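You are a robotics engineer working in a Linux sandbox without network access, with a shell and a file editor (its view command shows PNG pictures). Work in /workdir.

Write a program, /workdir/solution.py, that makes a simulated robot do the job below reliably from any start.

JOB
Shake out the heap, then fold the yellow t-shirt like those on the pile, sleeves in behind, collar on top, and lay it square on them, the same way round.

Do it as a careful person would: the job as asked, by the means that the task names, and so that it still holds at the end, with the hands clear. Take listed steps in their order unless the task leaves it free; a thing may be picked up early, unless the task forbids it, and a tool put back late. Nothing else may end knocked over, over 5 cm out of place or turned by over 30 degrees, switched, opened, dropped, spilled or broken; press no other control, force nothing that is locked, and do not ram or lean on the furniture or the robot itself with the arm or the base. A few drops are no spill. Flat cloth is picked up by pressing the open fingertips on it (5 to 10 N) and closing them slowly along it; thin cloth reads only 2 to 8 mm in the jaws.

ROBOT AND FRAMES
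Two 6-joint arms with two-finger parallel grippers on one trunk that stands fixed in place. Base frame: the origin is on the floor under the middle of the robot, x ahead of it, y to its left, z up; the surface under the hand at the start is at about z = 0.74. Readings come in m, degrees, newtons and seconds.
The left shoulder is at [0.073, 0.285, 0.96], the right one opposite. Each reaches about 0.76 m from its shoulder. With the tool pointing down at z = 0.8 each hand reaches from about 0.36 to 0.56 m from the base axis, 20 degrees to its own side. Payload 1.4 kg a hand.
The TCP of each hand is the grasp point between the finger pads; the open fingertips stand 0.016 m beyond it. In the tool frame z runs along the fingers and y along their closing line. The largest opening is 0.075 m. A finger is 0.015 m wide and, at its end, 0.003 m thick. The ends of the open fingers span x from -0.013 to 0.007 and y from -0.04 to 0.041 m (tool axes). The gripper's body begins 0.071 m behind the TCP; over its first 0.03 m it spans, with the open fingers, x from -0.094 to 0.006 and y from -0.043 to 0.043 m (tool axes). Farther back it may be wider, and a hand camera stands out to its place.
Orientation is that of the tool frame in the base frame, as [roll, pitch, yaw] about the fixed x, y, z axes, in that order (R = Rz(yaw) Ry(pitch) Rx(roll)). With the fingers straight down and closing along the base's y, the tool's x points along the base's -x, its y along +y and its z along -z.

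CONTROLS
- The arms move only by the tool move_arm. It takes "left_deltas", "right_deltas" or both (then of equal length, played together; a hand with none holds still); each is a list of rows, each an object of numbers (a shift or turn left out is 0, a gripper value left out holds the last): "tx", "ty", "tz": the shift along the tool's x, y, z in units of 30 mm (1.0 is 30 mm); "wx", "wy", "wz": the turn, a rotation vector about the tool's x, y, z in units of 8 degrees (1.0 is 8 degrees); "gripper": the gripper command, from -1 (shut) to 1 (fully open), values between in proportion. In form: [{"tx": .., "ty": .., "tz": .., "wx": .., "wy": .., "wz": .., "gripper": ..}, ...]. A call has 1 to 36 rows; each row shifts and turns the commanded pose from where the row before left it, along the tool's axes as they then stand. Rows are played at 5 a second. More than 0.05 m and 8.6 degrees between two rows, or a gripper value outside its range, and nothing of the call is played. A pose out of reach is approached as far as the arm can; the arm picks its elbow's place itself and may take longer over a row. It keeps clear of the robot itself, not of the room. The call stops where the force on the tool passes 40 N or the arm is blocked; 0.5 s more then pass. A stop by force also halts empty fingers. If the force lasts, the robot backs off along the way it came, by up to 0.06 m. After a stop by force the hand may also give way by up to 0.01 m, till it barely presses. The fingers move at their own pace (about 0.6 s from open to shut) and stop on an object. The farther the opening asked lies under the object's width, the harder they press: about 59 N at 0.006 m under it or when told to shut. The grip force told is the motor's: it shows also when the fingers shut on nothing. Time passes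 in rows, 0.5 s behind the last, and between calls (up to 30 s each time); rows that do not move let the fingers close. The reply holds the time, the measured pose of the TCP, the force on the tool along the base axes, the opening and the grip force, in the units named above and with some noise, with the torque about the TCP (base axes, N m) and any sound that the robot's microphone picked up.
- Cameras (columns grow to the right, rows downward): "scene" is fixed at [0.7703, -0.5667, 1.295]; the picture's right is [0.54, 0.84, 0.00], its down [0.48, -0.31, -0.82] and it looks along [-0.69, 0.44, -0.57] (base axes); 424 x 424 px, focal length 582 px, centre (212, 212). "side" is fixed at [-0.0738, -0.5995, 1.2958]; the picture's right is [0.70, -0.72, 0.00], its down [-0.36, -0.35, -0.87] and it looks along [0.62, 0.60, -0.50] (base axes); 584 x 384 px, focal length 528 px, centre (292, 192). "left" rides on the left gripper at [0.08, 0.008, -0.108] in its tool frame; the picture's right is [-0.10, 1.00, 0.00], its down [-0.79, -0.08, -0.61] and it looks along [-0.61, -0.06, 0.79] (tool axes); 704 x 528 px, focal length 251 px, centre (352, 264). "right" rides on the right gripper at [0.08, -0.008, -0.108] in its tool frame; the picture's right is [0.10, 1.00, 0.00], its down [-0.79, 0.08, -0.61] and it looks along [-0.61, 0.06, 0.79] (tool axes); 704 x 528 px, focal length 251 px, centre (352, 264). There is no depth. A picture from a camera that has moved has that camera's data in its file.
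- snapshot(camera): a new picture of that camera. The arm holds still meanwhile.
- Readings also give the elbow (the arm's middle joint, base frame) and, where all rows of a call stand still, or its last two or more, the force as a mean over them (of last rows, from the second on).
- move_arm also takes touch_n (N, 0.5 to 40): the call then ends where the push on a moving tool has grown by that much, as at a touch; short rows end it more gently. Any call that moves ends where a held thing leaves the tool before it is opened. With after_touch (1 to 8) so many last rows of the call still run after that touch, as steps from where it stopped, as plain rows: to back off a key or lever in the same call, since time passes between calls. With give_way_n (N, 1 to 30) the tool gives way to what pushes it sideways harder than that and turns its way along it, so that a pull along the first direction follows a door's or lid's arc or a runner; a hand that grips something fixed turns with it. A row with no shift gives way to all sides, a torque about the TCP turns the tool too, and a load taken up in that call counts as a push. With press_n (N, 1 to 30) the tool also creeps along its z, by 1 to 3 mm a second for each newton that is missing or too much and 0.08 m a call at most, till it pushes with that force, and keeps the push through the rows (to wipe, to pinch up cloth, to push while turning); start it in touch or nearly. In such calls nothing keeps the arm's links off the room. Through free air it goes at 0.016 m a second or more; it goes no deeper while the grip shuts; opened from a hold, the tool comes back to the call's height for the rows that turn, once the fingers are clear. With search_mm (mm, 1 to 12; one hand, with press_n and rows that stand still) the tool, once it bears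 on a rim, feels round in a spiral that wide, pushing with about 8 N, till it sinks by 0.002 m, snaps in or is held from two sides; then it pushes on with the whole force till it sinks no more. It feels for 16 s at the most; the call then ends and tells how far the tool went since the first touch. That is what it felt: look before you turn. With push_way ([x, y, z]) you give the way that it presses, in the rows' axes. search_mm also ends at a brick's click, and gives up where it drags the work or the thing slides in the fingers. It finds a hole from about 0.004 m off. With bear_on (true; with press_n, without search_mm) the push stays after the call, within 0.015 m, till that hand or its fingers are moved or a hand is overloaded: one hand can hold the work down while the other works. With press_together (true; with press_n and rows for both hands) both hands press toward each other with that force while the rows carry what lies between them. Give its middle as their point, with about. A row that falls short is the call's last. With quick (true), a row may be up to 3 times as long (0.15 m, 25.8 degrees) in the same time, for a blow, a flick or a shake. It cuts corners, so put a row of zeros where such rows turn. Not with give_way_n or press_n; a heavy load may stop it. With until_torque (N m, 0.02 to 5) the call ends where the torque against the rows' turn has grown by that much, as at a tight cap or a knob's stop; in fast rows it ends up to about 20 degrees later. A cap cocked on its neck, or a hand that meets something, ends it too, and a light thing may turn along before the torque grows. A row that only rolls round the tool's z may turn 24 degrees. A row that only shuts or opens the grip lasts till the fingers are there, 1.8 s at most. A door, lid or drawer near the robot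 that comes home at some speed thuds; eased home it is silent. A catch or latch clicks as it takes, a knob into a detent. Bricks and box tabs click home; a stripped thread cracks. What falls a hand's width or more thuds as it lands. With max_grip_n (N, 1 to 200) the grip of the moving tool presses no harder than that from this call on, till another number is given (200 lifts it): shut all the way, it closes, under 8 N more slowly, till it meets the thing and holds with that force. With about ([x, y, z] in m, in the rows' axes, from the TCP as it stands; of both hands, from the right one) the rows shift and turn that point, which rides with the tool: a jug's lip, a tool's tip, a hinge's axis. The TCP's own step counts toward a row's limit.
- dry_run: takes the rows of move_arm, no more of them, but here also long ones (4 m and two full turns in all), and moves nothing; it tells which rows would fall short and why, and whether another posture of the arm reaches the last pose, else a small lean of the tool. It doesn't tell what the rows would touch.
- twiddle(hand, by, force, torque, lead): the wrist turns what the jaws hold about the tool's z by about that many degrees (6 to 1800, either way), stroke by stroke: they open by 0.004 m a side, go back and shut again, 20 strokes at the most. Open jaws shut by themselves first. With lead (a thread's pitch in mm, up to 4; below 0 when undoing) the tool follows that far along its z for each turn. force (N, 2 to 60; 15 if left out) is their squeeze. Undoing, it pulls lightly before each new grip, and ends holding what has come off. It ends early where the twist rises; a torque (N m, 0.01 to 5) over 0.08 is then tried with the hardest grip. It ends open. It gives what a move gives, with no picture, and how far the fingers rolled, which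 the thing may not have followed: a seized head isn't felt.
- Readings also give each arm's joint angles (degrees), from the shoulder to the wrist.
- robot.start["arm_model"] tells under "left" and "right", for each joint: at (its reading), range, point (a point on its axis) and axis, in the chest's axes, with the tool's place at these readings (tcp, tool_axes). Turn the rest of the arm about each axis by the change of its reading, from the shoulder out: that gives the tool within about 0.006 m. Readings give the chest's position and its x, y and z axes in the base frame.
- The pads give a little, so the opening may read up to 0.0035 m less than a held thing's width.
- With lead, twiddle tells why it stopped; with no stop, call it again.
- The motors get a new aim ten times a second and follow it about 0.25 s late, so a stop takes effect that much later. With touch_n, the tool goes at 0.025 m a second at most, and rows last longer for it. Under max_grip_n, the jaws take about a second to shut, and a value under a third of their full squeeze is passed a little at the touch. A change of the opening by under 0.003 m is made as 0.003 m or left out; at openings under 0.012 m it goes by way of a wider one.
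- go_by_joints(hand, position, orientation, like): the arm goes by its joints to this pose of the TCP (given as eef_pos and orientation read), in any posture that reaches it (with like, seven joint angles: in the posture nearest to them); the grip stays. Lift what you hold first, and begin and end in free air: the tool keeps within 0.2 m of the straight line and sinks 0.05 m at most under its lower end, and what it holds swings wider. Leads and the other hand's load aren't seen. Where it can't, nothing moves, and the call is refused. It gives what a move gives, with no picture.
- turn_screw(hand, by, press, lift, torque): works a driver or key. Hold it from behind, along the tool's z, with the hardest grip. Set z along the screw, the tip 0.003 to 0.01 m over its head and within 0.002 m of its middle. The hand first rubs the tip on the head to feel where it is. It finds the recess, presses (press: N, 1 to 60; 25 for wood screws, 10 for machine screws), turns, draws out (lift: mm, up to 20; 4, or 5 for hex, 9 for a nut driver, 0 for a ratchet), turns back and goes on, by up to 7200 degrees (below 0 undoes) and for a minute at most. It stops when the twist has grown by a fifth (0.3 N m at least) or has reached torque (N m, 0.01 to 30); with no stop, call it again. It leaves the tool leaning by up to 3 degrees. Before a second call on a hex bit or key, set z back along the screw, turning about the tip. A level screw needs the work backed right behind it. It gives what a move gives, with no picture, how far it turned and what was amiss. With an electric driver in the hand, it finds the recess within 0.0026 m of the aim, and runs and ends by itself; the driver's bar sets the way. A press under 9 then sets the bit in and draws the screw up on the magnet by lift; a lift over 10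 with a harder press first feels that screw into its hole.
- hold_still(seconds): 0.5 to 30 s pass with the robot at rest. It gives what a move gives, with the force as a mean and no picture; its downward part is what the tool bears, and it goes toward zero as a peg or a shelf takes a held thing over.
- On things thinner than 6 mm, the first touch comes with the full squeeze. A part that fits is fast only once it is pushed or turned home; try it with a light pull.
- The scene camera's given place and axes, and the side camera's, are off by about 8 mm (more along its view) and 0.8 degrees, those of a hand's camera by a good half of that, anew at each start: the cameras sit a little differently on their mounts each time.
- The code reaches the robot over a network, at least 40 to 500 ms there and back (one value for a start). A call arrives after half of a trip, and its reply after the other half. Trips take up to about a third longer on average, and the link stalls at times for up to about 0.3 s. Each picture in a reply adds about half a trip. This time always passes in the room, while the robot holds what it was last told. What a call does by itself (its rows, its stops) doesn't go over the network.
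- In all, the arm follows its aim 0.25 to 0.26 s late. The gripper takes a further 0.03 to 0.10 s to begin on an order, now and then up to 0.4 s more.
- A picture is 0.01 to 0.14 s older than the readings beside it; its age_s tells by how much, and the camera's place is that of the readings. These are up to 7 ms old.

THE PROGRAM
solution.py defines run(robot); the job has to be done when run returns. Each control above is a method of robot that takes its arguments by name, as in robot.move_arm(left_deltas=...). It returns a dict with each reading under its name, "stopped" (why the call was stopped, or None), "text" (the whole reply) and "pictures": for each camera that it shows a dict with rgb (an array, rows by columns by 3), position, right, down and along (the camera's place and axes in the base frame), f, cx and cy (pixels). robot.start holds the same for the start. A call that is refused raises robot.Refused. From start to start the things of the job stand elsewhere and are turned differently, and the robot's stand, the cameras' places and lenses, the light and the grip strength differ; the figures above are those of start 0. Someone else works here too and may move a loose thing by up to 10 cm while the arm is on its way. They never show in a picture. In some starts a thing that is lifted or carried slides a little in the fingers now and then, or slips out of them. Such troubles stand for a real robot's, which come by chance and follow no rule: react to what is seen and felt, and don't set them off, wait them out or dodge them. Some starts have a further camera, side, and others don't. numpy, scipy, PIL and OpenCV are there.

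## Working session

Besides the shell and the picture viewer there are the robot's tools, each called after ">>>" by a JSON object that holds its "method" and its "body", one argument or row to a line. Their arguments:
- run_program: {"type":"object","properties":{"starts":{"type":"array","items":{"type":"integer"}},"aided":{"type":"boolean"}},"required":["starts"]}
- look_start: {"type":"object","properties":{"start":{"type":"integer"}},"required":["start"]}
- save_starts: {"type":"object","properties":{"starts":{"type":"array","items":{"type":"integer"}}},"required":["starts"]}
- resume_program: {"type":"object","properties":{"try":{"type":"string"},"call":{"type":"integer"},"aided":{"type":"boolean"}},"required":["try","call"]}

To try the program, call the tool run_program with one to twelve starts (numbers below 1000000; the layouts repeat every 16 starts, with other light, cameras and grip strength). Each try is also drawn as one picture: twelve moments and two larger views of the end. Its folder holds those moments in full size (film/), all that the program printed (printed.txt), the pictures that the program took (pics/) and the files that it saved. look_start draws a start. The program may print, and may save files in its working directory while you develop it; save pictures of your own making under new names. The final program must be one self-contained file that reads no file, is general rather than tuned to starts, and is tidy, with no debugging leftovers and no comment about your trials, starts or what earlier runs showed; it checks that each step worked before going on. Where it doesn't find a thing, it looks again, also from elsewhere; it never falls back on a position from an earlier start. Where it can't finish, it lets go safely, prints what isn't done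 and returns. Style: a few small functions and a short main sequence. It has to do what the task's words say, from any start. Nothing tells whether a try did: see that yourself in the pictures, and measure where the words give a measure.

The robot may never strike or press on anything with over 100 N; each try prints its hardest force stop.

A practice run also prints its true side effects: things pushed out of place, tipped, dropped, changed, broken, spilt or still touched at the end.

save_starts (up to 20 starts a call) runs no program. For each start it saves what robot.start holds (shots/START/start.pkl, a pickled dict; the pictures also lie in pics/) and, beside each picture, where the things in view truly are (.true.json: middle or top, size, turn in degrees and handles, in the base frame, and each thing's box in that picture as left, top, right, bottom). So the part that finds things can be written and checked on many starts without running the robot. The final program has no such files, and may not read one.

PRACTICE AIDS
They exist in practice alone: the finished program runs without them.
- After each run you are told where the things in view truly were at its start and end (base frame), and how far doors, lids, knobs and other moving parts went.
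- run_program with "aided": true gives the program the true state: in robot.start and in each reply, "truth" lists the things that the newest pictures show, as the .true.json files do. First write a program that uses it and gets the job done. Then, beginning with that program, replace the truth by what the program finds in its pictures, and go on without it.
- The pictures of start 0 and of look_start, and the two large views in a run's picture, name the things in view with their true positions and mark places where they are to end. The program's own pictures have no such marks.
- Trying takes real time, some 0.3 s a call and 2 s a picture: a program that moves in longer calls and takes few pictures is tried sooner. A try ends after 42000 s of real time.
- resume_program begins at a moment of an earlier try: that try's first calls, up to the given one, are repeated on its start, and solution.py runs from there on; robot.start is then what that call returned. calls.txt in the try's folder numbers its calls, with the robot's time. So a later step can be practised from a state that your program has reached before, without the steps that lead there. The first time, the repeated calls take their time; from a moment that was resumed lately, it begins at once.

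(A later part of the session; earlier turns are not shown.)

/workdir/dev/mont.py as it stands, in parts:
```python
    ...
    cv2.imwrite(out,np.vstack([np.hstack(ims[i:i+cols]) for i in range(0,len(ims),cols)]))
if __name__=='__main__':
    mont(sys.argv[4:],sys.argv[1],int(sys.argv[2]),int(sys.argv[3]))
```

View /workdir/dev/m1.png

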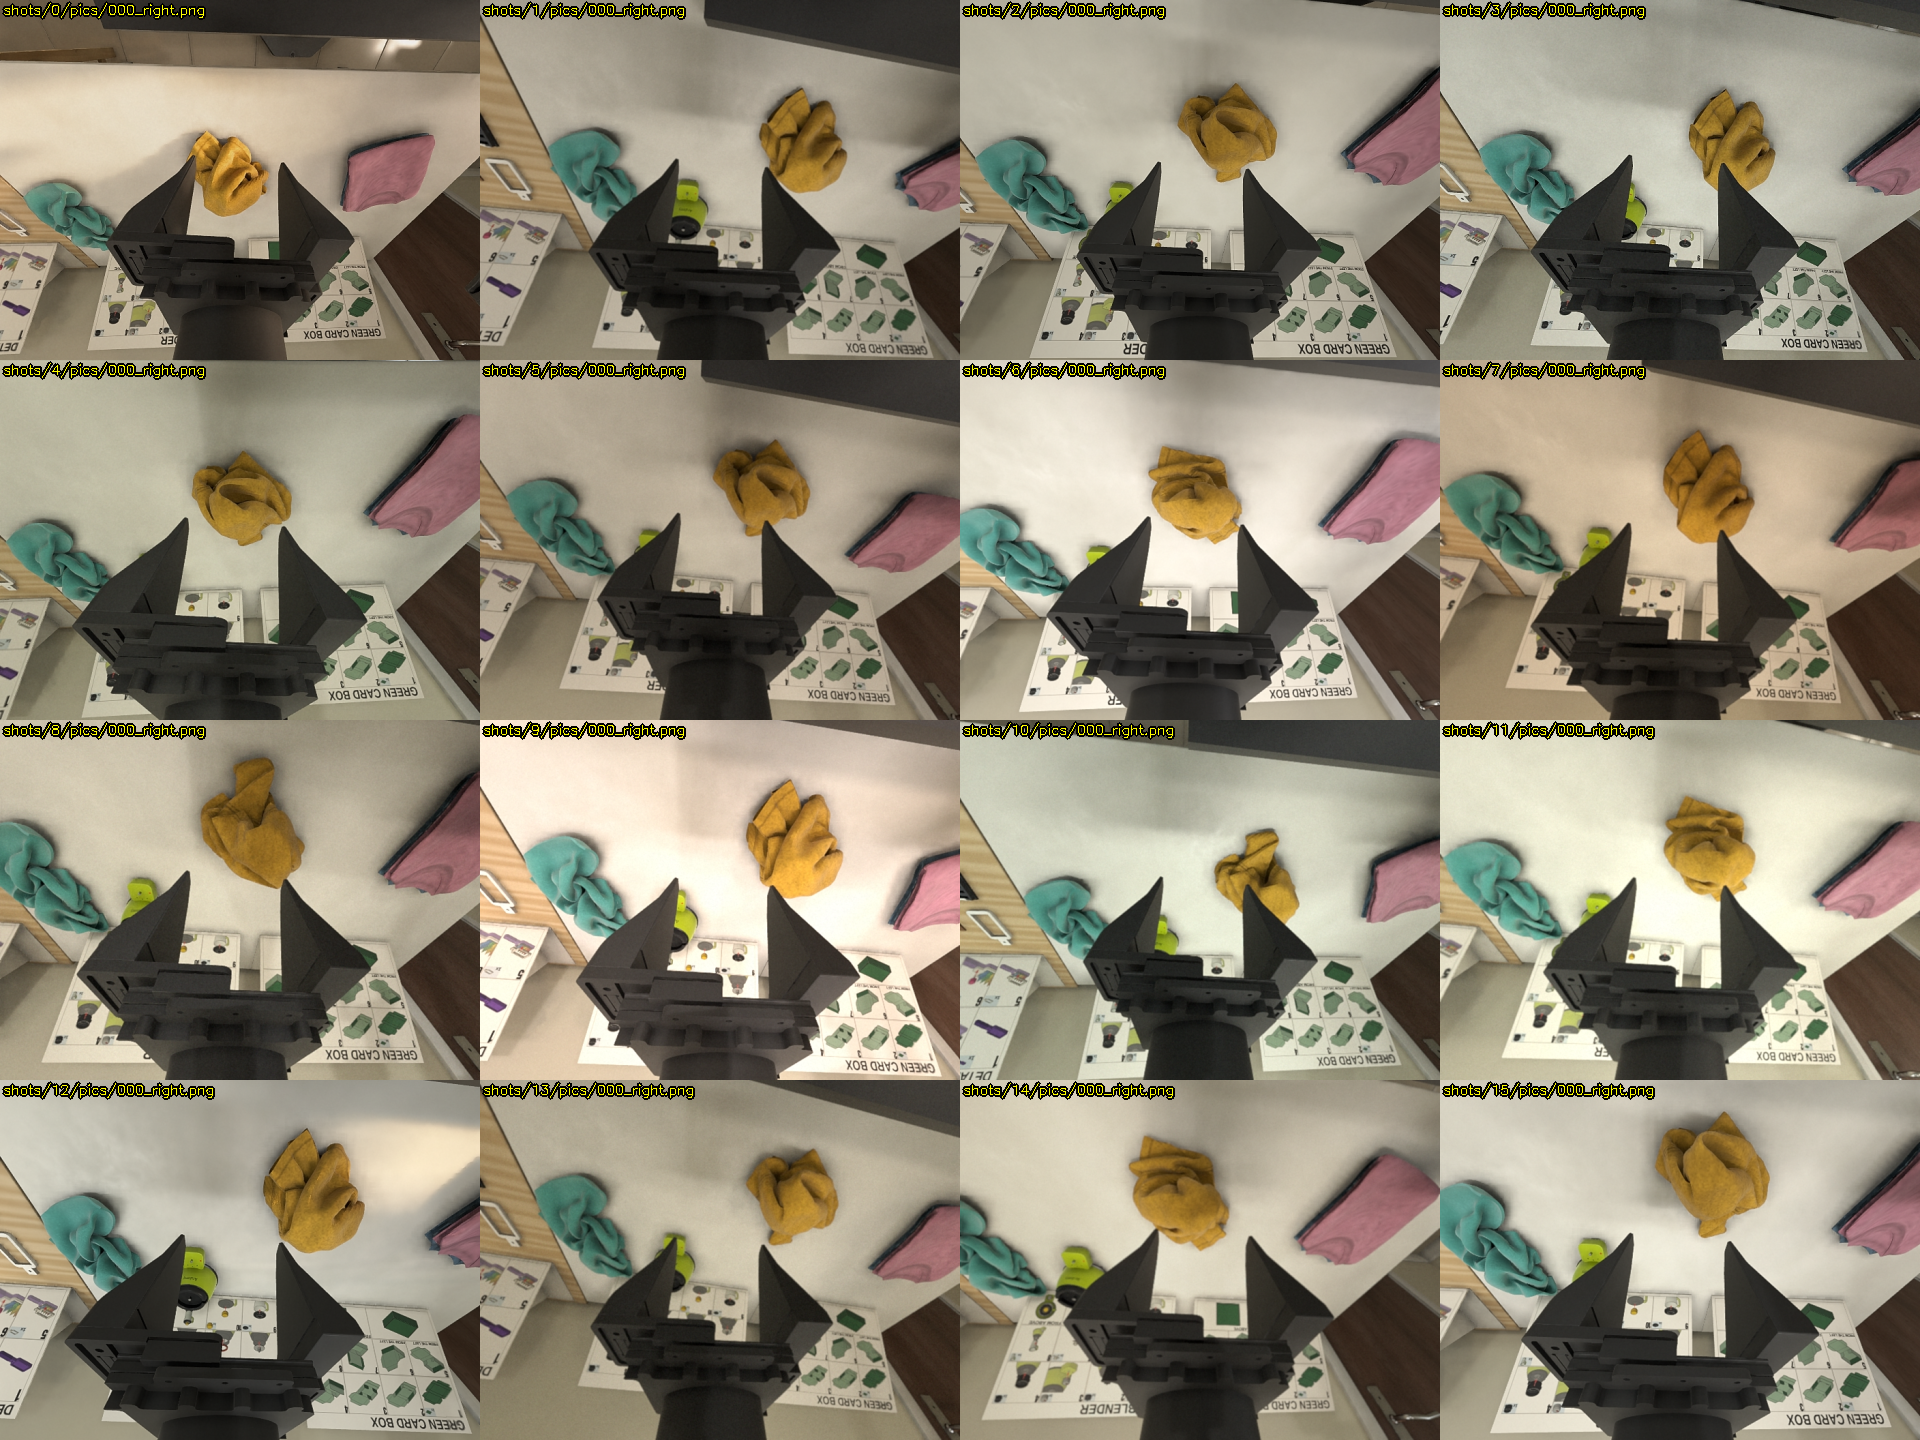

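View /workdir/dev/m2.png

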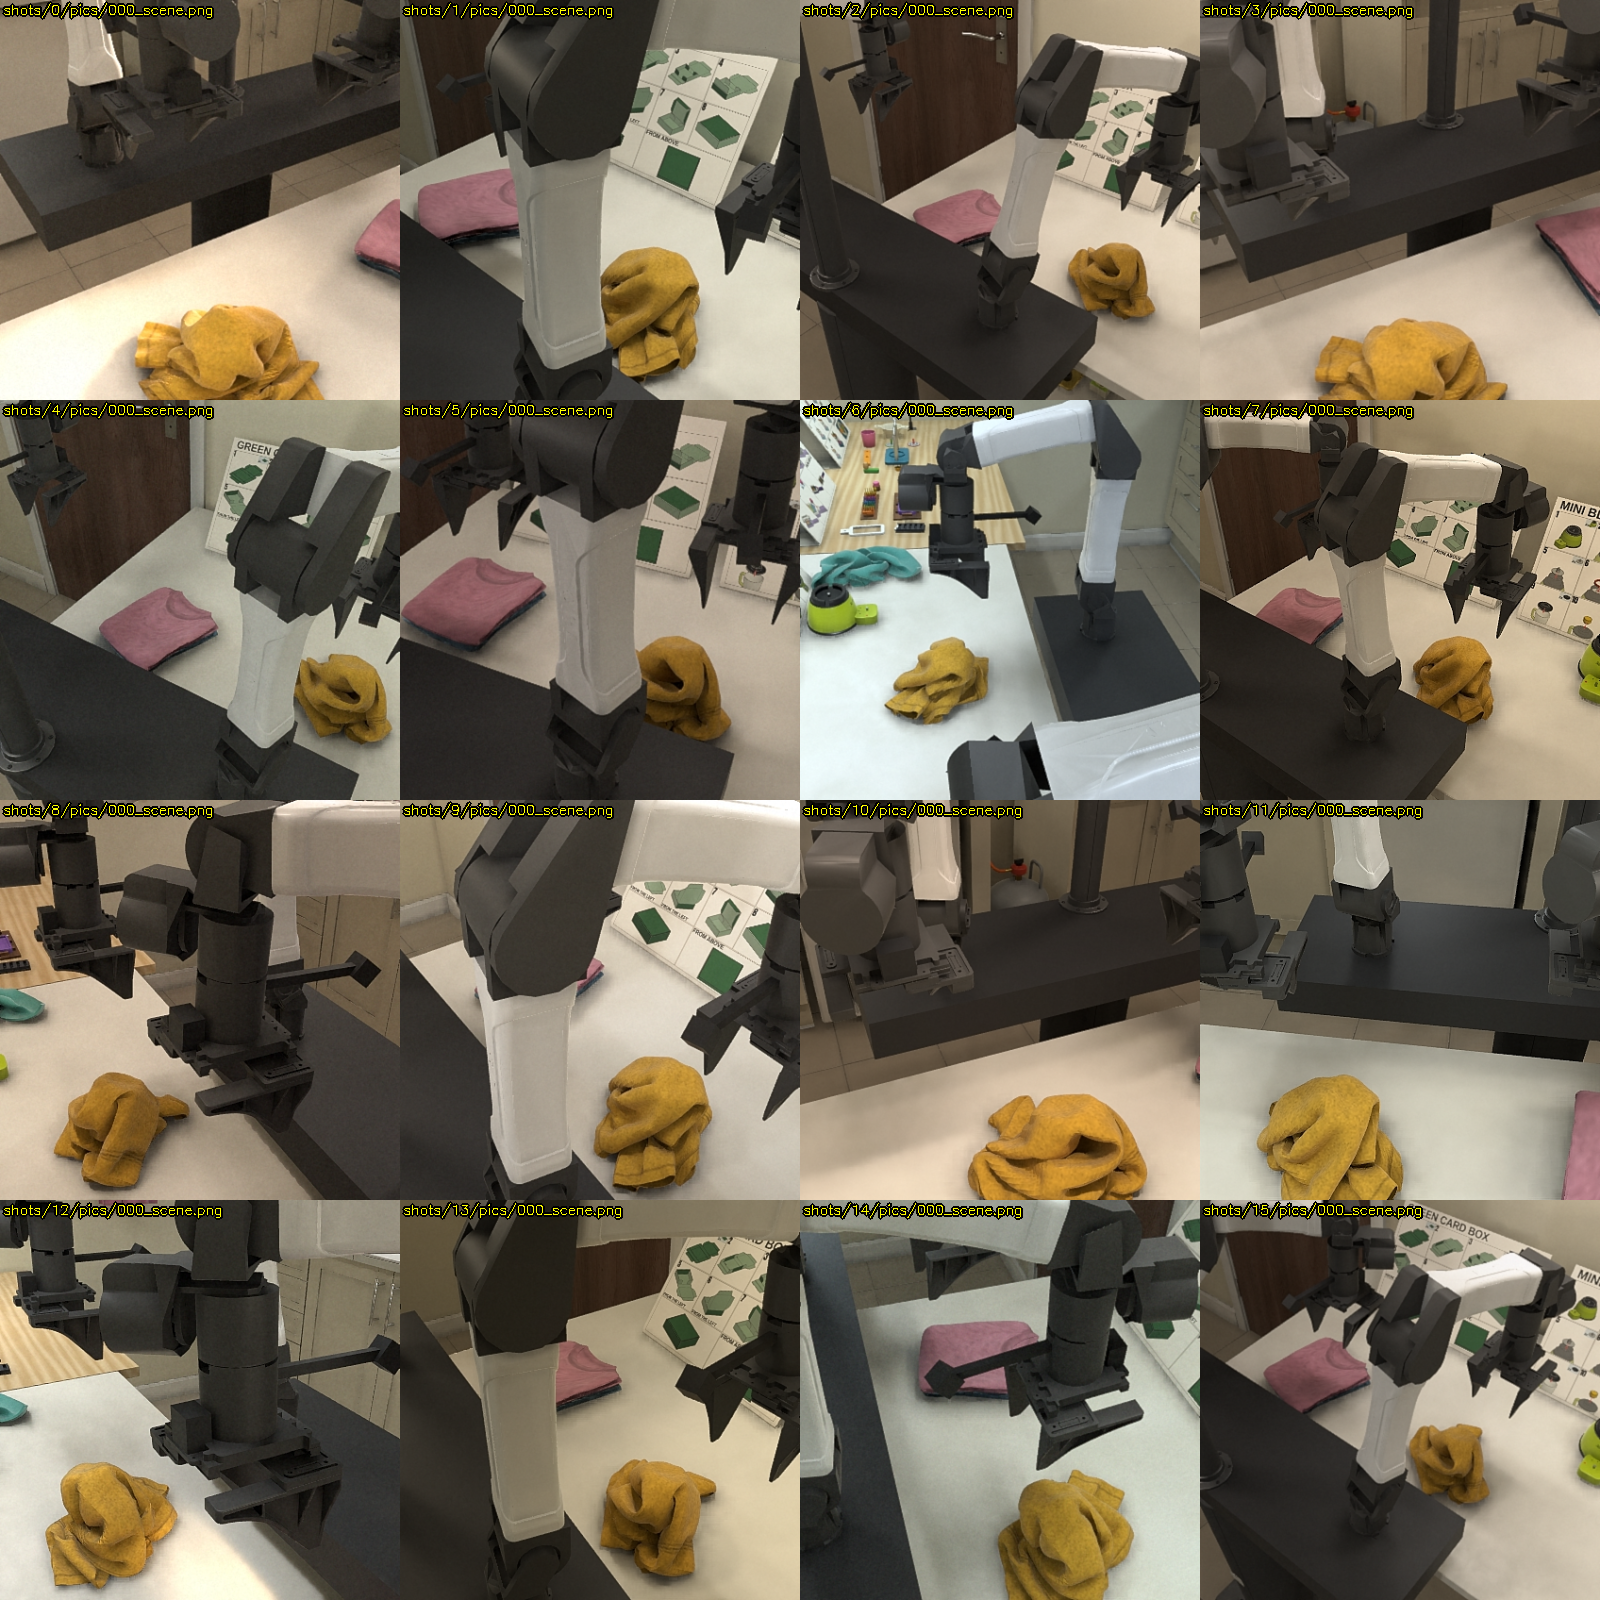

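```bash
cd /workdir; cat > dev/ortho0.py <<'E'
import pickle, numpy as np, cv2, sys
def ortho(p,z=0.74,x0=0.0,x1=0.9,y0=-0.95,y1=0.55,res=0.0015):
    xs=np.arange(x1,x0,-res); ys=np.arange(y1,y0,-res)
    X,Y=np.meshgrid(xs,ys,indexing='ij')
    P=np.stack([X,Y,np.full_like(X,z)],-1)-p['position']
    d=P@p['along']
    u=p['cx']+p['f']*(P@p['right'])/d; v=p['cy']+p['f']*(P@p['down'])/d
    u[d<=0]=-1
    im=cv2.remap(p['rgb'][...,::-1].copy(),u.astype('f4'),v.astype('f4'),cv2.INTER_LINEAR)
    for x in np.arange(0,1,0.1):
        r=int((x1-x)/res); cv2.line(im,(0,r),(im.shape[1],r),(255,0,0),1); cv2.putText(im,'%.1f'%x,(0,r-2),0,0.4,(0,0,255))
    for y in np.arange(-0.9,0.6,0.1):
        c=int((y1-y)/res); cv2.line(im,(c,0),(c,im.shape[0]),(255,0,0),1); cv2.putText(im,'%.1f'%y,(c+2,12),0,0.4,(0,0,255))
    return im
if __name__=='__main__':
    s=pickle.load(open('shots/0/start.pkl','rb'))
    cv2.imwrite('dev/o.png',np.vstack([ortho(s['pictures'][c]) for c in('left','right')]))
    for i in range(16):
        s=pickle.load(open(f'shots/{i}/start.pkl','rb'))
        print(i,[(c,p['rgb'].shape[:2],round(p['f']),p['position'].round(2).tolist()) for c,p in s['pictures'].items()])
E
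python3 dev/ortho0.py
```

```text
0 [('scene', (424, 424), 582, [0.77, -0.57, 1.3]), ('right', (528, 704), 251, [0.18, -0.31, 1.09]), ('left', (528, 704), 251, [0.19, 0.0, 1.09]), ('side', (384, 584), 528, [-0.07, -0.6, 1.3])]
1 [('scene', (424, 424), 582, [-0.14, -0.55, 1.38]), ('right', (528, 704), 251, [0.19, -0.41, 1.09]), ('left', (528, 704), 251, [0.19, -0.02, 1.09]), ('side', (384, 584), 528, [0.69, -0.44, 1.36])]
2 [('scene', (424, 424), 582, [-0.46, -0.74, 1.52]), ('right', (528, 704), 251, [0.24, -0.43, 1.09]), ('left', (528, 704), 251, [0.23, 0.31, 1.09]), ('side', (384, 584), 528, [0.29, 0.5, 1.53])]
3 [('scene', (424, 424), 582, [0.77, -0.53, 1.27]), ('right', (528, 704), 251, [0.22, -0.45, 1.09]), ('left', (528, 704), 251, [0.19, -0.01, 1.09]), ('side', (384, 584), 528, [-0.17, -0.56, 1.28])]
4 [('scene', (424, 424), 484, [-0.24, -0.41, 1.46]), ('right', (528, 704), 251, [0.2, -0.39, 1.09]), ('left', (528, 704), 251, [0.23, 0.31, 1.09]), ('side', (384, 584), 528, [0.74, 0.74, 1.68])]
5 [('scene', (424, 424), 582, [-0.24, -0.45, 1.35]), ('right', (528, 704), 251, [0.19, -0.4, 1.09]), ('left', (528, 704), 251, [0.19, -0.03, 1.09]), ('side', (384, 584), 528, [0.61, -0.34, 1.46])]
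6 [('scene', (424, 424), 582, [0.37, 0.52, 1.53]), ('right', (528, 704), 251, [0.2, -0.33, 1.09]), ('left', (528, 704), 251, [0.23, 0.31, 1.09]), ('side', (384, 584), 528, [0.67, -0.27, 1.58])]
7 [('scene', (424, 424), 582, [-0.42, -0.71, 1.53]), ('right', (528, 704), 251, [0.19, -0.39, 1.09]), ('left', (528, 704), 251, [0.19, -0.02, 1.09]), ('side', (384, 584), 528, [0.72, -0.27, 1.4])]
8 [('scene', (424, 424), 582, [0.5, 0.31, 1.3]), ('right', (528, 704), 251, [0.23, -0.36, 1.09]), ('left', (528, 704), 251, [0.19, -0.02, 1.09]), ('side', (384, 584), 528, [-0.2, -0.58, 1.27])]
9 [('scene', (424, 424), 582, [-0.05, -0.56, 1.39]), ('right', (528, 704), 251, [0.22, -0.37, 1.09]), ('left', (528, 704), 251, [0.19, -0.01, 1.09]), ('side', (384, 584), 528, [0.61, -0.47, 1.38])]
10 [('scene', (424, 424), 582, [0.74, -0.48, 1.32]), ('right', (528, 704), 251, [0.19, -0.43, 1.09]), ('left', (528, 704), 251, [0.19, -0.02, 1.09]), ('side', (384, 584), 528, [-0.14, -0.55, 1.3])]
11 [('scene', (424, 424), 582, [0.77, -0.16, 1.39]), ('right', (528, 704), 251, [0.23, -0.39, 1.09]), ('left', (528, 704), 251, [0.19, 0.01, 1.09]), ('side', (384, 584), 528, [0.11, -0.67, 1.39])]
12 [('scene', (424, 424), 582, [0.54, 0.3, 1.27]), ('right', (528, 704), 251, [0.22, -0.46, 1.09]), ('left', (528, 704), 251, [0.19, 0.01, 1.09]), ('side', (384, 584), 528, [-0.23, -0.6, 1.27])]
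13 [('scene', (424, 424), 582, [-0.05, -0.64, 1.38]), ('right', (528, 704), 251, [0.22, -0.37, 1.12]), ('left', (528, 704), 251, [0.23, 0.31, 1.12]), ('side', (384, 584), 528, [0.67, -0.49, 1.4])]
14 [('scene', (424, 424), 582, [0.16, -0.68, 1.42]), ('right', (528, 704), 251, [0.23, -0.34, 1.09]), ('left', (528, 704), 251, [0.19, -0.0, 1.09]), ('side', (384, 584), 528, [0.67, 0.06, 1.48])]
15 [('scene', (424, 424), 582, [-0.29, -0.64, 1.69]), ('right', (528, 704), 251, [0.24, -0.38, 1.09]), ('left', (528, 704), 251, [0.19, -0.02, 1.09]), ('side', (384, 584), 528, [0.69, -0.43, 1.36])]
```

View /workdir/dev/o.png

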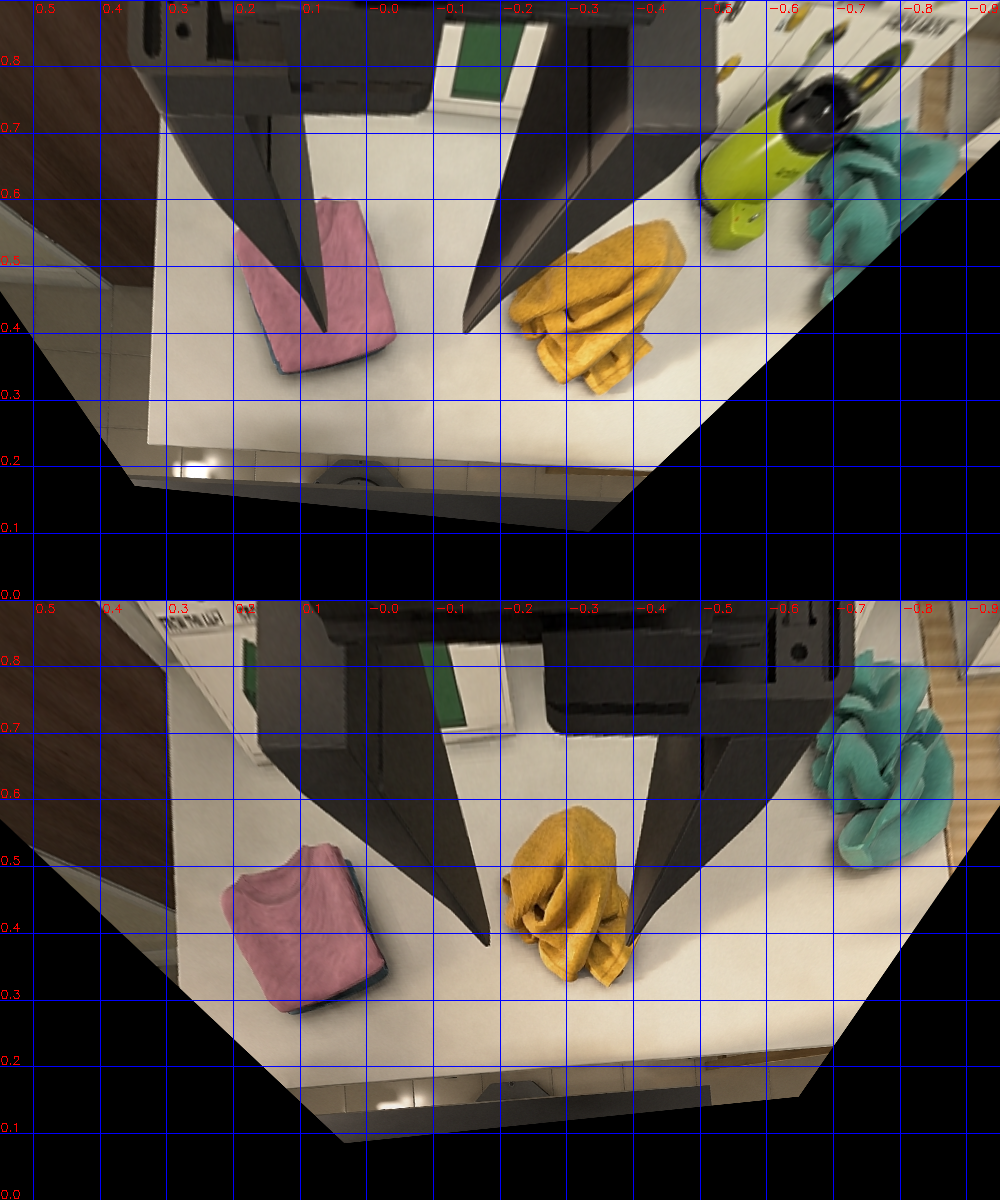

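```bash
cd /workdir; cat > solution.py <<'E'
import numpy as np, time
from scipy.spatial.transform import Rotation as Rot
def pose(r,h): return np.array(r[h+'_eef_pos']), Rot.from_euler('xyz',r[h+'_orientation'],degrees=True).as_matrix()
def rows(p,R,p1,R1,n,g=None):
    out=[]; w=Rot.from_matrix(R.T@R1).as_rotvec()/n
    for i in range(n):
        t=R.T@(p1-p)/n/0.03; d=np.degrees(w)/8
        row=dict(tx=t[0],ty=t[1],tz=t[2],wx=d[0],wy=d[1],wz=d[2])
        if g is not None: row['gripper']=g
        out.append({k:float(v) for k,v in row.items()}); R=R@Rot.from_rotvec(w).as_matrix()
    return out
def show(tag,r):
    print('---',tag,time.time()%10000,list(r['pictures']),r['stopped']); print(r['text'])
def run(robot):
    r=robot.start; print(dir(robot)); print(r.get('truth'))
    p,R=pose(r,'right')
    for i in range(3):
        r=robot.move_arm(right_deltas=[{}]); print(r['t'],r['right_eef_pos'],r['right_orientation'],list(r['pictures']),time.time()%10000)
    print(r.keys())
    D=np.diag([-1.,1,-1])
    p1=np.array([0.42,-0.31,0.95]); r=robot.move_arm(right_deltas=rows(p,R,p1,D,6)); show('over',r)
    p2=np.array([0.42,-0.31,0.79]); r=robot.move_arm(right_deltas=rows(p1,D,p2,D,8)); show('down',r)
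    r=robot.move_arm(right_deltas=[{'gripper':-1}]); show('shut',r)
    p3=np.array([0.36,-0.25,1.25]); R3=Rot.from_euler('y',-60,degrees=True).as_matrix()@D
    print(robot.dry_run(right_deltas=rows(p2,D,p3,R3,16)))
    r=robot.move_arm(right_deltas=rows(p2,D,p3,R3,16)); show('up',r)
    r=robot.hold_still(seconds=1); show('still',r)
    for c in ('left','right','scene','side'):
        r=robot.snapshot(camera=c); print(r['t'],time.time()%10000,r.keys())
    print(r.get('truth'))
E
```

```text
(no output)
```

>>> {"method": "run_program", "body": {
  "starts": [0],
  "aided": true
}}

```text
start 0: the program crashed; ended at 15 s after 10 calls; force stops 0; side effects: kid tee is still touched; picture: runs/002_start0/film.png
truly, at the start (base frame, m): yellow t-shirt middle [0.434, -0.311, 0.772], its own corners (two of the hem, then the upper outer ends) [[0.43, -0.232, 0.741], [0.438, -0.304, 0.741], [0.336, -0.36, 0.741], [0.511, -0.256, 0.741]], the middle of its top edge [0.412, -0.395, 0.745], 20% lying open; folded pink t-shirt middle [0.438, 0.077, 0.771], turned -69.0 degrees; folded blue t-shirt middle [0.446, 0.086, 0.75], turned -72.0 degrees
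truly, at the end (base frame, m): yellow t-shirt middle [0.388, -0.24, 1.2], its own corners (two of the hem, then the upper outer ends) [[0.423, -0.217, 1.117], [0.428, -0.227, 1.21], [0.398, -0.274, 1.108], [0.381, -0.178, 1.066]], the middle of its top edge [0.452, -0.279, 1.143], 12% lying open; folded pink t-shirt middle [0.438, 0.077, 0.771], turned -69.0 degrees; folded blue t-shirt middle [0.446, 0.086, 0.75], turned -72.0 degrees
.446, 0.086, 0.75], 'size': [0.189, 0.229, 0.021], 'yaw': -72.0, 'tilt': 0, 'foot_top_z': [0.738, 0.762]}, {'name': 'mini blender base', 'centre': [0.639, -0.553, 0.782], 'size': [0.12, 0.162, 0.084], 'yaw': -90.0, 'tilt': 0, 'foot_top_z': [0.74, 0.824]}, {'name': 'leaflet', 'centre': [0.824, -0.518, 0.873], 'size': [0.42, 0.193, 0.265], 'yaw': -90.0, 'tilt': 0, 'foot_top_z': [0.74, 1.005]}], 'pictures': {}}
--- up 2195.503905057907 [] None
t: 13.0
left_eef_pos: [0.2716, -0.006, 0.9825]
left_orientation: [-179.9, -0.3, 179.8]
left_wrist_force: [1.2, -0.3, -0.7]
left_wrist_torque: [-0.02, 0.0, 0.0]
left_gripper_width: 0.0751
left_gripper_force: 0.1
left_joint angles: [50.0, 29.3, 0.0, 67.2, 83.7, 89.7, 49.8]
left_elbow: [0.156, 0.1859, 1.1901]
right_eef_pos: [0.3594, -0.2505, 1.2462]
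right_orientation: [-179.3, 59.1, -179.4]
right_wrist_force: [0.2, -0.9, -2.2]
right_wrist_torque: [-0.02, -0.01, -0.03]
right_gripper_width: 0.0086
right_gripper_force: 58.6
right_joint angles: [15.7, -13.2, 0.0, 67.5, 67.7, 103.6, 7.9]
right_elbow: [0.0211, -0.311, 1.2171]
right joints allow a turn about the tool's z of: [110.0, -130.0]
chest position: [-0.0002, -0.0, 0.9599]
chest axes: [[1.0, 0.0, 0.0], [0.0, 1.0, 0.0], [0.0, 0.0, 1.0]]
--- still 2224.789958715439 [] None
t: 14.7
left_eef_pos: [0.2717, -0.006, 0.9825]
left_orientation: [-179.9, -0.3, 179.8]
left_wrist_force: [0.1, -0.2, -0.1]
left_mean force: [0.12, 0.06, -0.17]
left_wrist_torque: [0.0, 0.0, 0.02]
left_gripper_width: 0.0751
left_gripper_force: 0.1
left_joint angles: [50.0, 29.3, 0.0, 67.2, 83.7, 89.7, 49.8]
left_elbow: [0.156, 0.1859, 1.1901]
right_eef_pos: [0.3594, -0.2505, 1.2463]
right_orientation: [-179.4, 59.1, -179.4]
right_wrist_force: [-0.1, -0.6, -1.5]
right_mean force: [-0.15, -0.47, -1.15]
right_wrist_torque: [0.0, 0.02, -0.04]
right_gripper_width: 0.0086
right_gripper_force: 58.1
right_joint angles: [15.7, -13.2, 0.0, 67.5, 67.6, 103.5, 7.9]
right_elbow: [0.0211, -0.311, 1.2171]
chest position: [-0.0002, -0.0, 0.9599]
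chest axes: [[1.0, 0.0, 0.0], [0.0, 1.0, 0.0], [0.0, 0.0, 1.0]]
Traceback (most recent call last):
  File "solution.py", line 29, in run
    r=robot.snapshot(camera=c); print(r['t'],time.time()%10000,r.keys())
                                      ~^^^^^
KeyError: 't'
```

```bash
cd /workdir; ls -R runs/002_start0 | head -50; cat runs/002_start0/calls.txt | cut -c1-200; grep -v "^left\|^chest" runs/002_start0/printed.txt | cut -c1-600 | head -70
```

```text
runs/002_start0:
calls.txt
film
film.png
pics
printed.txt
solution.py

runs/002_start0/film:
00_0s.png
01_0s.png
02_7s.png
03_7s.png
04_7s.png
05_7s.png
06_13s.png
07_13s.png
08_13s.png
09_13s.png
10_15s.png
11_15s.png

runs/002_start0/pics:
000_left.json
000_left.png
000_right.json
000_right.png
000_scene.json
000_scene.png
000_side.json
000_side.png
012_left.json
012_left.png
1 0.8 s move_arm
2 1.7 s move_arm
3 2.5 s move_arm
4 4.4 s move_arm
5 6.6 s move_arm
6 9.1 s move_arm
7 9.2 s dry_run
8 13.0 s move_arm
9 14.7 s hold_still
10 14.8 s snapshot
['Refused', '__class__', '__copy__', '__deepcopy__', '__delattr__', '__dict__', '__dir__', '__doc__', '__eq__', '__firstlineno__', '__format__', '__ge__', '__getattr__', '__getattribute__', '__getstate__', '__gt__', '__hash__', '__init__', '__init_subclass__', '__le__', '__lt__', '__module__', '__ne__', '__new__', '__reduce__', '__reduce_ex__', '__repr__', '__setattr__', '__sizeof__', '__static_attributes__', '__str__', '__subclasshook__', '__weakref__', '_answer', '_n', 'start']
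[{'name': 'yellow t-shirt', 'centre': [0.434, -0.311, 0.772], 'corners': [[0.317, -0.358, 0.748], [0.39, -0.409, 0.742], [0.534, -0.24, 0.744], [0.485, -0.21, 0.744]], 'top_z': 0.851, 'own_corners': [[0.43, -0.232, 0.741], [0.438, -0.304, 0.741], [0.336, -0.36, 0.741], [0.511, -0.256, 0.741]], 'lies_open': 0.2, 'neck': [0.412, -0.395, 0.745]}, {'name': 'folded pink t-shirt', 'centre': [0.438, 0.077, 0.771], 'size': [0.189, 0.229, 0.021], 'yaw': -69.0, 'tilt': 0, 'foot_top_z': [0.761, 0.782]}, {'name': 'folded blue t-shirt', 'centre': [0.446, 0.086, 0.75], 'size': [0.189, 0.229, 0.021], 'yaw': 
0.8 [0.2557, -0.2989, 0.9815] [179.6, -0.1, -179.9] [] 2067.946628808975
1.7 [0.2557, -0.2989, 0.9815] [179.6, -0.1, -179.9] [] 2068.5019540786743
2.5 [0.2557, -0.2989, 0.9815] [179.6, -0.1, -179.9] [] 2069.0597999095917
dict_keys(['stopped', 'text', 't', 'left_eef_pos', 'left_orientation', 'left_wrist_force', 'left_mean force', 'left_wrist_torque', 'left_gripper_width', 'left_gripper_force', 'left_joint angles', 'left_elbow', 'right_eef_pos', 'right_orientation', 'right_wrist_force', 'right_mean force', 'right_wrist_torque', 'right_gripper_width', 'right_gripper_force', 'right_joint angles', 'right_elbow', "right joints allow a turn about the tool's z of", 'chest position', 'chest axes', 'truth', 'pictures'])
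--- over 2070.371654510498 [] None
t: 4.4
right_eef_pos: [0.4192, -0.3081, 0.9504]
right_orientation: [179.7, 0.3, -179.8]
right_wrist_force: [-0.7, 0.6, -1.0]
right_wrist_torque: [0.02, -0.04, 0.01]
right_gripper_width: 0.0751
right_gripper_force: 0.0
right_joint angles: [-1.3, 29.4, 0.0, 74.2, 76.1, 89.7, -1.4]
right_elbow: [0.2099, -0.3031, 1.1901]
right joints allow a turn about the tool's z of: [120.0, -120.0]
--- down 2082.1198456287384 [] None
t: 6.6
right_eef_pos: [0.4222, -0.3096, 0.7939]
right_orientation: [179.7, 0.6, -179.9]
right_wrist_force: [0.4, -0.3, 1.6]
right_wrist_torque: [0.01, 0.02, -0.02]
right_gripper_width: 0.0751
right_gripper_force: 0.1
right_joint angles: [-1.5, 39.3, 0.0, 95.4, 44.7, 89.7, -1.5]
right_elbow: [0.2469, -0.305, 1.1639]
right joints allow a turn about the tool's z of: [120.0, -120.0]
--- shut 2123.7864627838135 [] None
t: 9.1
right_eef_pos: [0.4202, -0.3101, 0.7908]
right_orientation: [179.9, 0.2, 179.7]
right_wrist_force: [0.4, 0.5, 1.8]
right_mean force: [-0.05, 0.1, 0.93]
right_wrist_torque: [0.01, 0.01, -0.07]
right_gripper_width: 0.0089
right_gripper_force: 59.0
right_joint angles: [-1.5, 39.7, 0.0, 95.7, 44.5, 89.9, -1.2]
right_elbow: [0.2479, -0.3049, 1.163]
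right joints allow a turn about the tool's z of: [120.0, -120.0]
{'stopped': None, 'text': 'every row is in reach', 'every row is in reach': '', 'truth': [{'name': 'yellow t-shirt', 'centre': [0.433, -0.309, 0.763], 'corners': [[0.319, -0.359, 0.751], [0.388, -0.409, 0.742], [0.522, -0.329, 0.744], [0.478, -0.209, 0.743]], 'top_z': 0.826, 'own_corners': [[0.426, -0.231, 0.742], [0.436, -0.305, 0.741], [0.337, -0.359, 0.741], [0.509, -0.253, 0.741]], 'lies_open': 0.2, 'neck': [0.409, -0.396, 0.746]}, {'name': 'folded pink t-shirt', 'centre': [0.438, 0.077, 0.771], 'size': [0.189, 0.229, 0.021], 'yaw': -69.0, 'tilt': 0, 'foot_top_z': [0.761, 0.782]}, {'name':
--- up 2195.503905057907 [] None
t: 13.0
right_eef_pos: [0.3594, -0.2505, 1.2462]
right_orientation: [-179.3, 59.1, -179.4]
right_wrist_force: [0.2, -0.9, -2.2]
right_wrist_torque: [-0.02, -0.01, -0.03]
right_gripper_width: 0.0086
right_gripper_force: 58.6
right_joint angles: [15.7, -13.2, 0.0, 67.5, 67.7, 103.6, 7.9]
right_elbow: [0.0211, -0.311, 1.2171]
right joints allow a turn about the tool's z of: [110.0, -130.0]
--- still 2224.789958715439 [] None
t: 14.7
right_eef_pos: [0.3594, -0.2505, 1.2463]
right_orientation: [-179.4, 59.1, -179.4]
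right_wrist_force: [-0.1, -0.6, -1.5]
right_mean force: [-0.15, -0.47, -1.15]
right_wrist_torque: [0.0, 0.02, -0.04]
right_gripper_width: 0.0086
right_gripper_force: 58.1
right_joint angles: [15.7, -13.2, 0.0, 67.5, 67.6, 103.5, 7.9]
right_elbow: [0.0211, -0.311, 1.2171]
Traceback (most recent call last):
  File "solution.py", line 29, in run
    r=robot.snapshot(camera=c); print(r['t'],time.time()%10000,r.keys())
```

View /workdir/runs/002_start0/film.png

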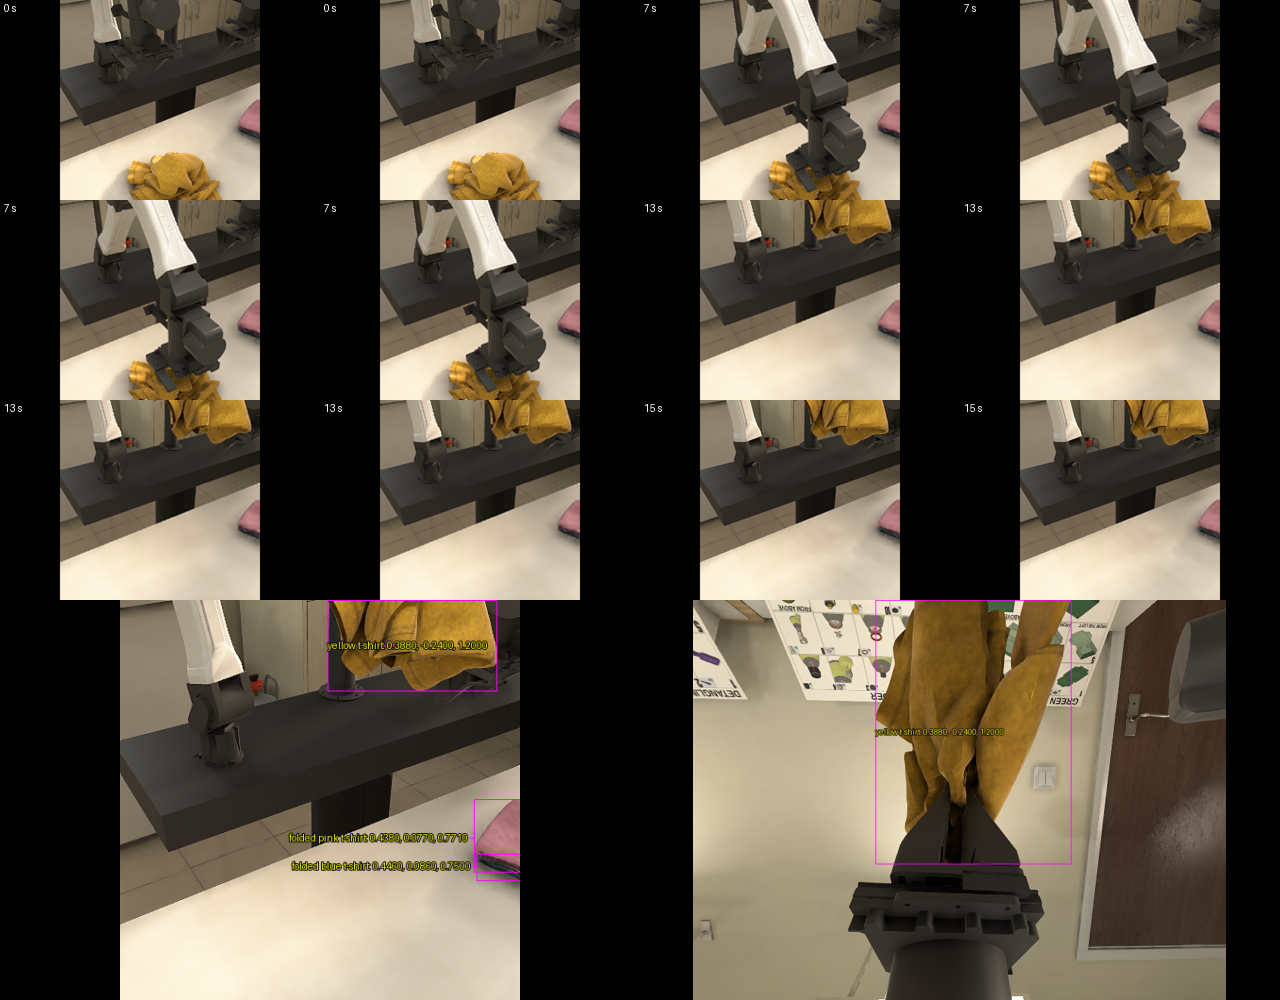

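```bash
cd /workdir; cat > dev/base.py <<'E'
import numpy as np, time, pickle, cv2
from scipy.spatial.transform import Rotation as Rot
BASE={'left':np.array([0.06,0.3,0.96]),'right':np.array([0.06,-0.3,0.96])}
DOWN=np.diag([-1.,1,-1])
def rot(axis,deg): return Rot.from_euler(axis,deg,degrees=True).as_matrix()
def pose(r,h): return np.array(r[h+'_eef_pos']), Rot.from_euler('xyz',r[h+'_orientation'],degrees=True).as_matrix()
def bearing(h,p): return np.degrees(np.arctan2(p[1]-BASE[h][1],p[0]-BASE[h][0]))
def aim(h,p,tilt=0,roll=0): return rot('z',bearing(h,p))@rot('y',-tilt)@rot('z',roll)@DOWN
def ik(h,p,R):
    w=p-0.166*R[:,2]-0.044*R[:,0]-BASE[h]
    q1=np.arctan2(w[1],w[0]); L=rot('z',-np.degrees(q1))@R
    z=L[:,2]; th=np.arctan2(z[0],-z[2]); q5=np.arcsin(np.clip(z[1],-1,1))
    M=(rot('y',-np.degrees(th))@rot('x',np.degrees(q5))).T@L@DOWN.T
    q6=np.arctan2(M[1,0],M[0,0])
    r=np.hypot(w[0],w[1])-0.02-0.074*np.sin(th); zz=w[2]+0.074*np.cos(th)
    a,b=0.264,np.hypot(0.245,0.06); d=np.hypot(r,zz)
    if d>a+b-0.002: return None
    el=np.arccos((d*d-a*a-b*b)/(2*a*b)); q2=np.arctan2(r,zz)-np.arctan2(b*np.sin(el),a+b*np.cos(el))
    q3=el+np.arctan2(0.06,0.245); q4=np.pi-th-q2-q3
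    return np.degrees([q1,q2,q3,q4,q5,q6])
def ok(h,p,R):
    q=ik(h,p,R)
    return q is not None and abs(q[0])<140 and -85<q[1]<115 and 20<q[2]<170 and abs(q[3])<85 and abs(q[4])<85 and abs(q[5])<114
def rows(p,R,p1,R1,n,g=None):
    out=[]; w=Rot.from_matrix(R.T@R1).as_rotvec()/n
    for i in range(n):
        t=R.T@(p1-p)/n/0.03; d=np.degrees(w)/8
        row=dict(tx=t[0],ty=t[1],tz=t[2],wx=d[0],wy=d[1],wz=d[2])
        if g is not None: row['gripper']=g
        out.append({k:float(v) for k,v in row.items()}); R=R@Rot.from_rotvec(w).as_matrix()
    return out
def nrows(p,R,p1,R1,step=0.045,turn=8.0):
    return int(max(1,np.ceil(np.linalg.norm(p1-p)/step),np.ceil(np.degrees(Rot.from_matrix(R.T@R1).magnitude())/turn)))
E
cat > dev/exp_cal.py <<'E'
def run(robot):
    r=robot.start; rng=np.random.default_rng(1); log=[]; T0=time.time()
    cmd={h:pose(r,h) for h in BASE}
    def go(goal,**kw):
        nonlocal r
        n=max(nrows(*cmd[h],*goal[h]) for h in goal)
        r=robot.move_arm(**{h+'_deltas':rows(*cmd[h],*goal[h],n) for h in goal},**kw)
        for h in goal:
            cmd[h]=goal[h]; p,R=pose(r,h)
            print(h,r['t'],'err mm',((p-goal[h][0])*1e3).round(1),'deg',np.degrees(Rot.from_matrix(R@goal[h][1].T).as_rotvec()).round(1),r['stopped'],r[h+'_wrist_force'])
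    def snap(h):
        s=robot.snapshot(camera=h); pic=s['pictures'][h]
        if len(log)==0: print(s.keys(),s['text'])
        log.append(dict(h=h,pic=pic,r={k:v for k,v in r.items() if k!='pictures'},cmd=cmd[h]))
    def sample(h):
        while True:
            y=rng.uniform(-0.02,0.3) if h=='left' else rng.uniform(-0.5,-0.25)
            p=np.array([rng.uniform(0.27,0.46),y,rng.uniform(0.9,1.25)])
            tilt=rng.uniform(0,50); R=rot('z',rng.uniform(-20,20)-(25 if h=='left' else 0))@rot('y',-tilt)@rot('z',rng.uniform(-50,50))@DOWN
            if ok(h,p,R): return p,R
    for i in range(22):
        go({h:sample(h) for h in BASE})
        r=robot.hold_still(seconds=0.5)
        print('   settled',[((pose(r,h)[0]-cmd[h][0])*1e3).round(1) for h in BASE])
        for h in BASE: snap(h)
    pickle.dump(log,open('cal.pkl','wb'))
    print('real',time.time()-T0)
    # table touches
    heap=[t for t in robot.start['truth'] if t['name'].startswith('yellow')][0]['centre']
    go({'left':(np.array([0.3,0.35,1.0]),DOWN)})
    touches=[]
    for (x,y,tilt,roll) in [(0.27,heap[1]-0.22,0,0),(0.27,heap[1]-0.22,0,70),(0.27,heap[1]-0.22,0,-70),(0.52,heap[1]+0.2,25,0)]:
        p=np.array([x,y,0.95]); R=aim('right',p,tilt,roll)
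        go({'right':(p,R)}); go({'right':(np.array([x,y,0.785]),R)})
        r=robot.hold_still(seconds=0.5); snap('right')
        r=robot.move_arm(right_deltas=rows(*cmd['right'],np.array([x,y,0.735]),R,10),touch_n=5)
        print('touch',r['t'],r['right_eef_pos'],r['right_orientation'],r['right_wrist_force'],r['stopped'])
        r=robot.move_arm(right_deltas=[{}]*5,press_n=7)
        print('press',r['t'],r['right_eef_pos'],r['right_orientation'],r['right_wrist_force'],r['stopped']); print([l for l in r['text'].split('\n') if not l.startswith(('left_','right_','chest'))])
        snap('right')
        cmd['right']=pose(r,'right')
        go({'right':(p,R)})
    pickle.dump(log,open('cal.pkl','wb'))
    print('real',time.time()-T0)
E
cat dev/base.py dev/exp_cal.py > solution.py; python3 -c "
import sys; sys.path.insert(0,'dev')
from base import *
s=pickle.load(open('shots/0/start.pkl','rb'))
for h in BASE: print(ik(h,*pose(s,h)), s[h+'_joint angles'])
print(ik('right',np.array([0.3594, -0.2505, 1.2463]),Rot.from_euler('xyz',[-179.4, 59.1, -179.4],degrees=True).as_matrix()),'[15.7, -13.2, 0.0, 67.5, 67.6, 103.5, 7.9]')
"; (for i in $(seq 1 20); do sleep 15; top -bn1 | head -12 | tail -6; done > dev/top.log 2>&1 &)
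```

```text
[-49.99995466  29.27543424  67.20035006  83.64147412  -0.29368434
  49.79991594] [50.0, 29.3, 0.0, 67.2, 83.7, 89.7, 49.8]
[ 4.67059391e-02 -6.96537068e+00  1.10869893e+02  7.61965478e+01
  3.99731020e-01  1.53297558e-01] [0.0, -7.0, 0.0, 110.8, 76.3, 89.6, -0.2]
[ 15.55593424 -13.29640042  67.68580659  67.47149218 -13.388399
  -7.83005206] [15.7, -13.2, 0.0, 67.5, 67.6, 103.5, 7.9]
```

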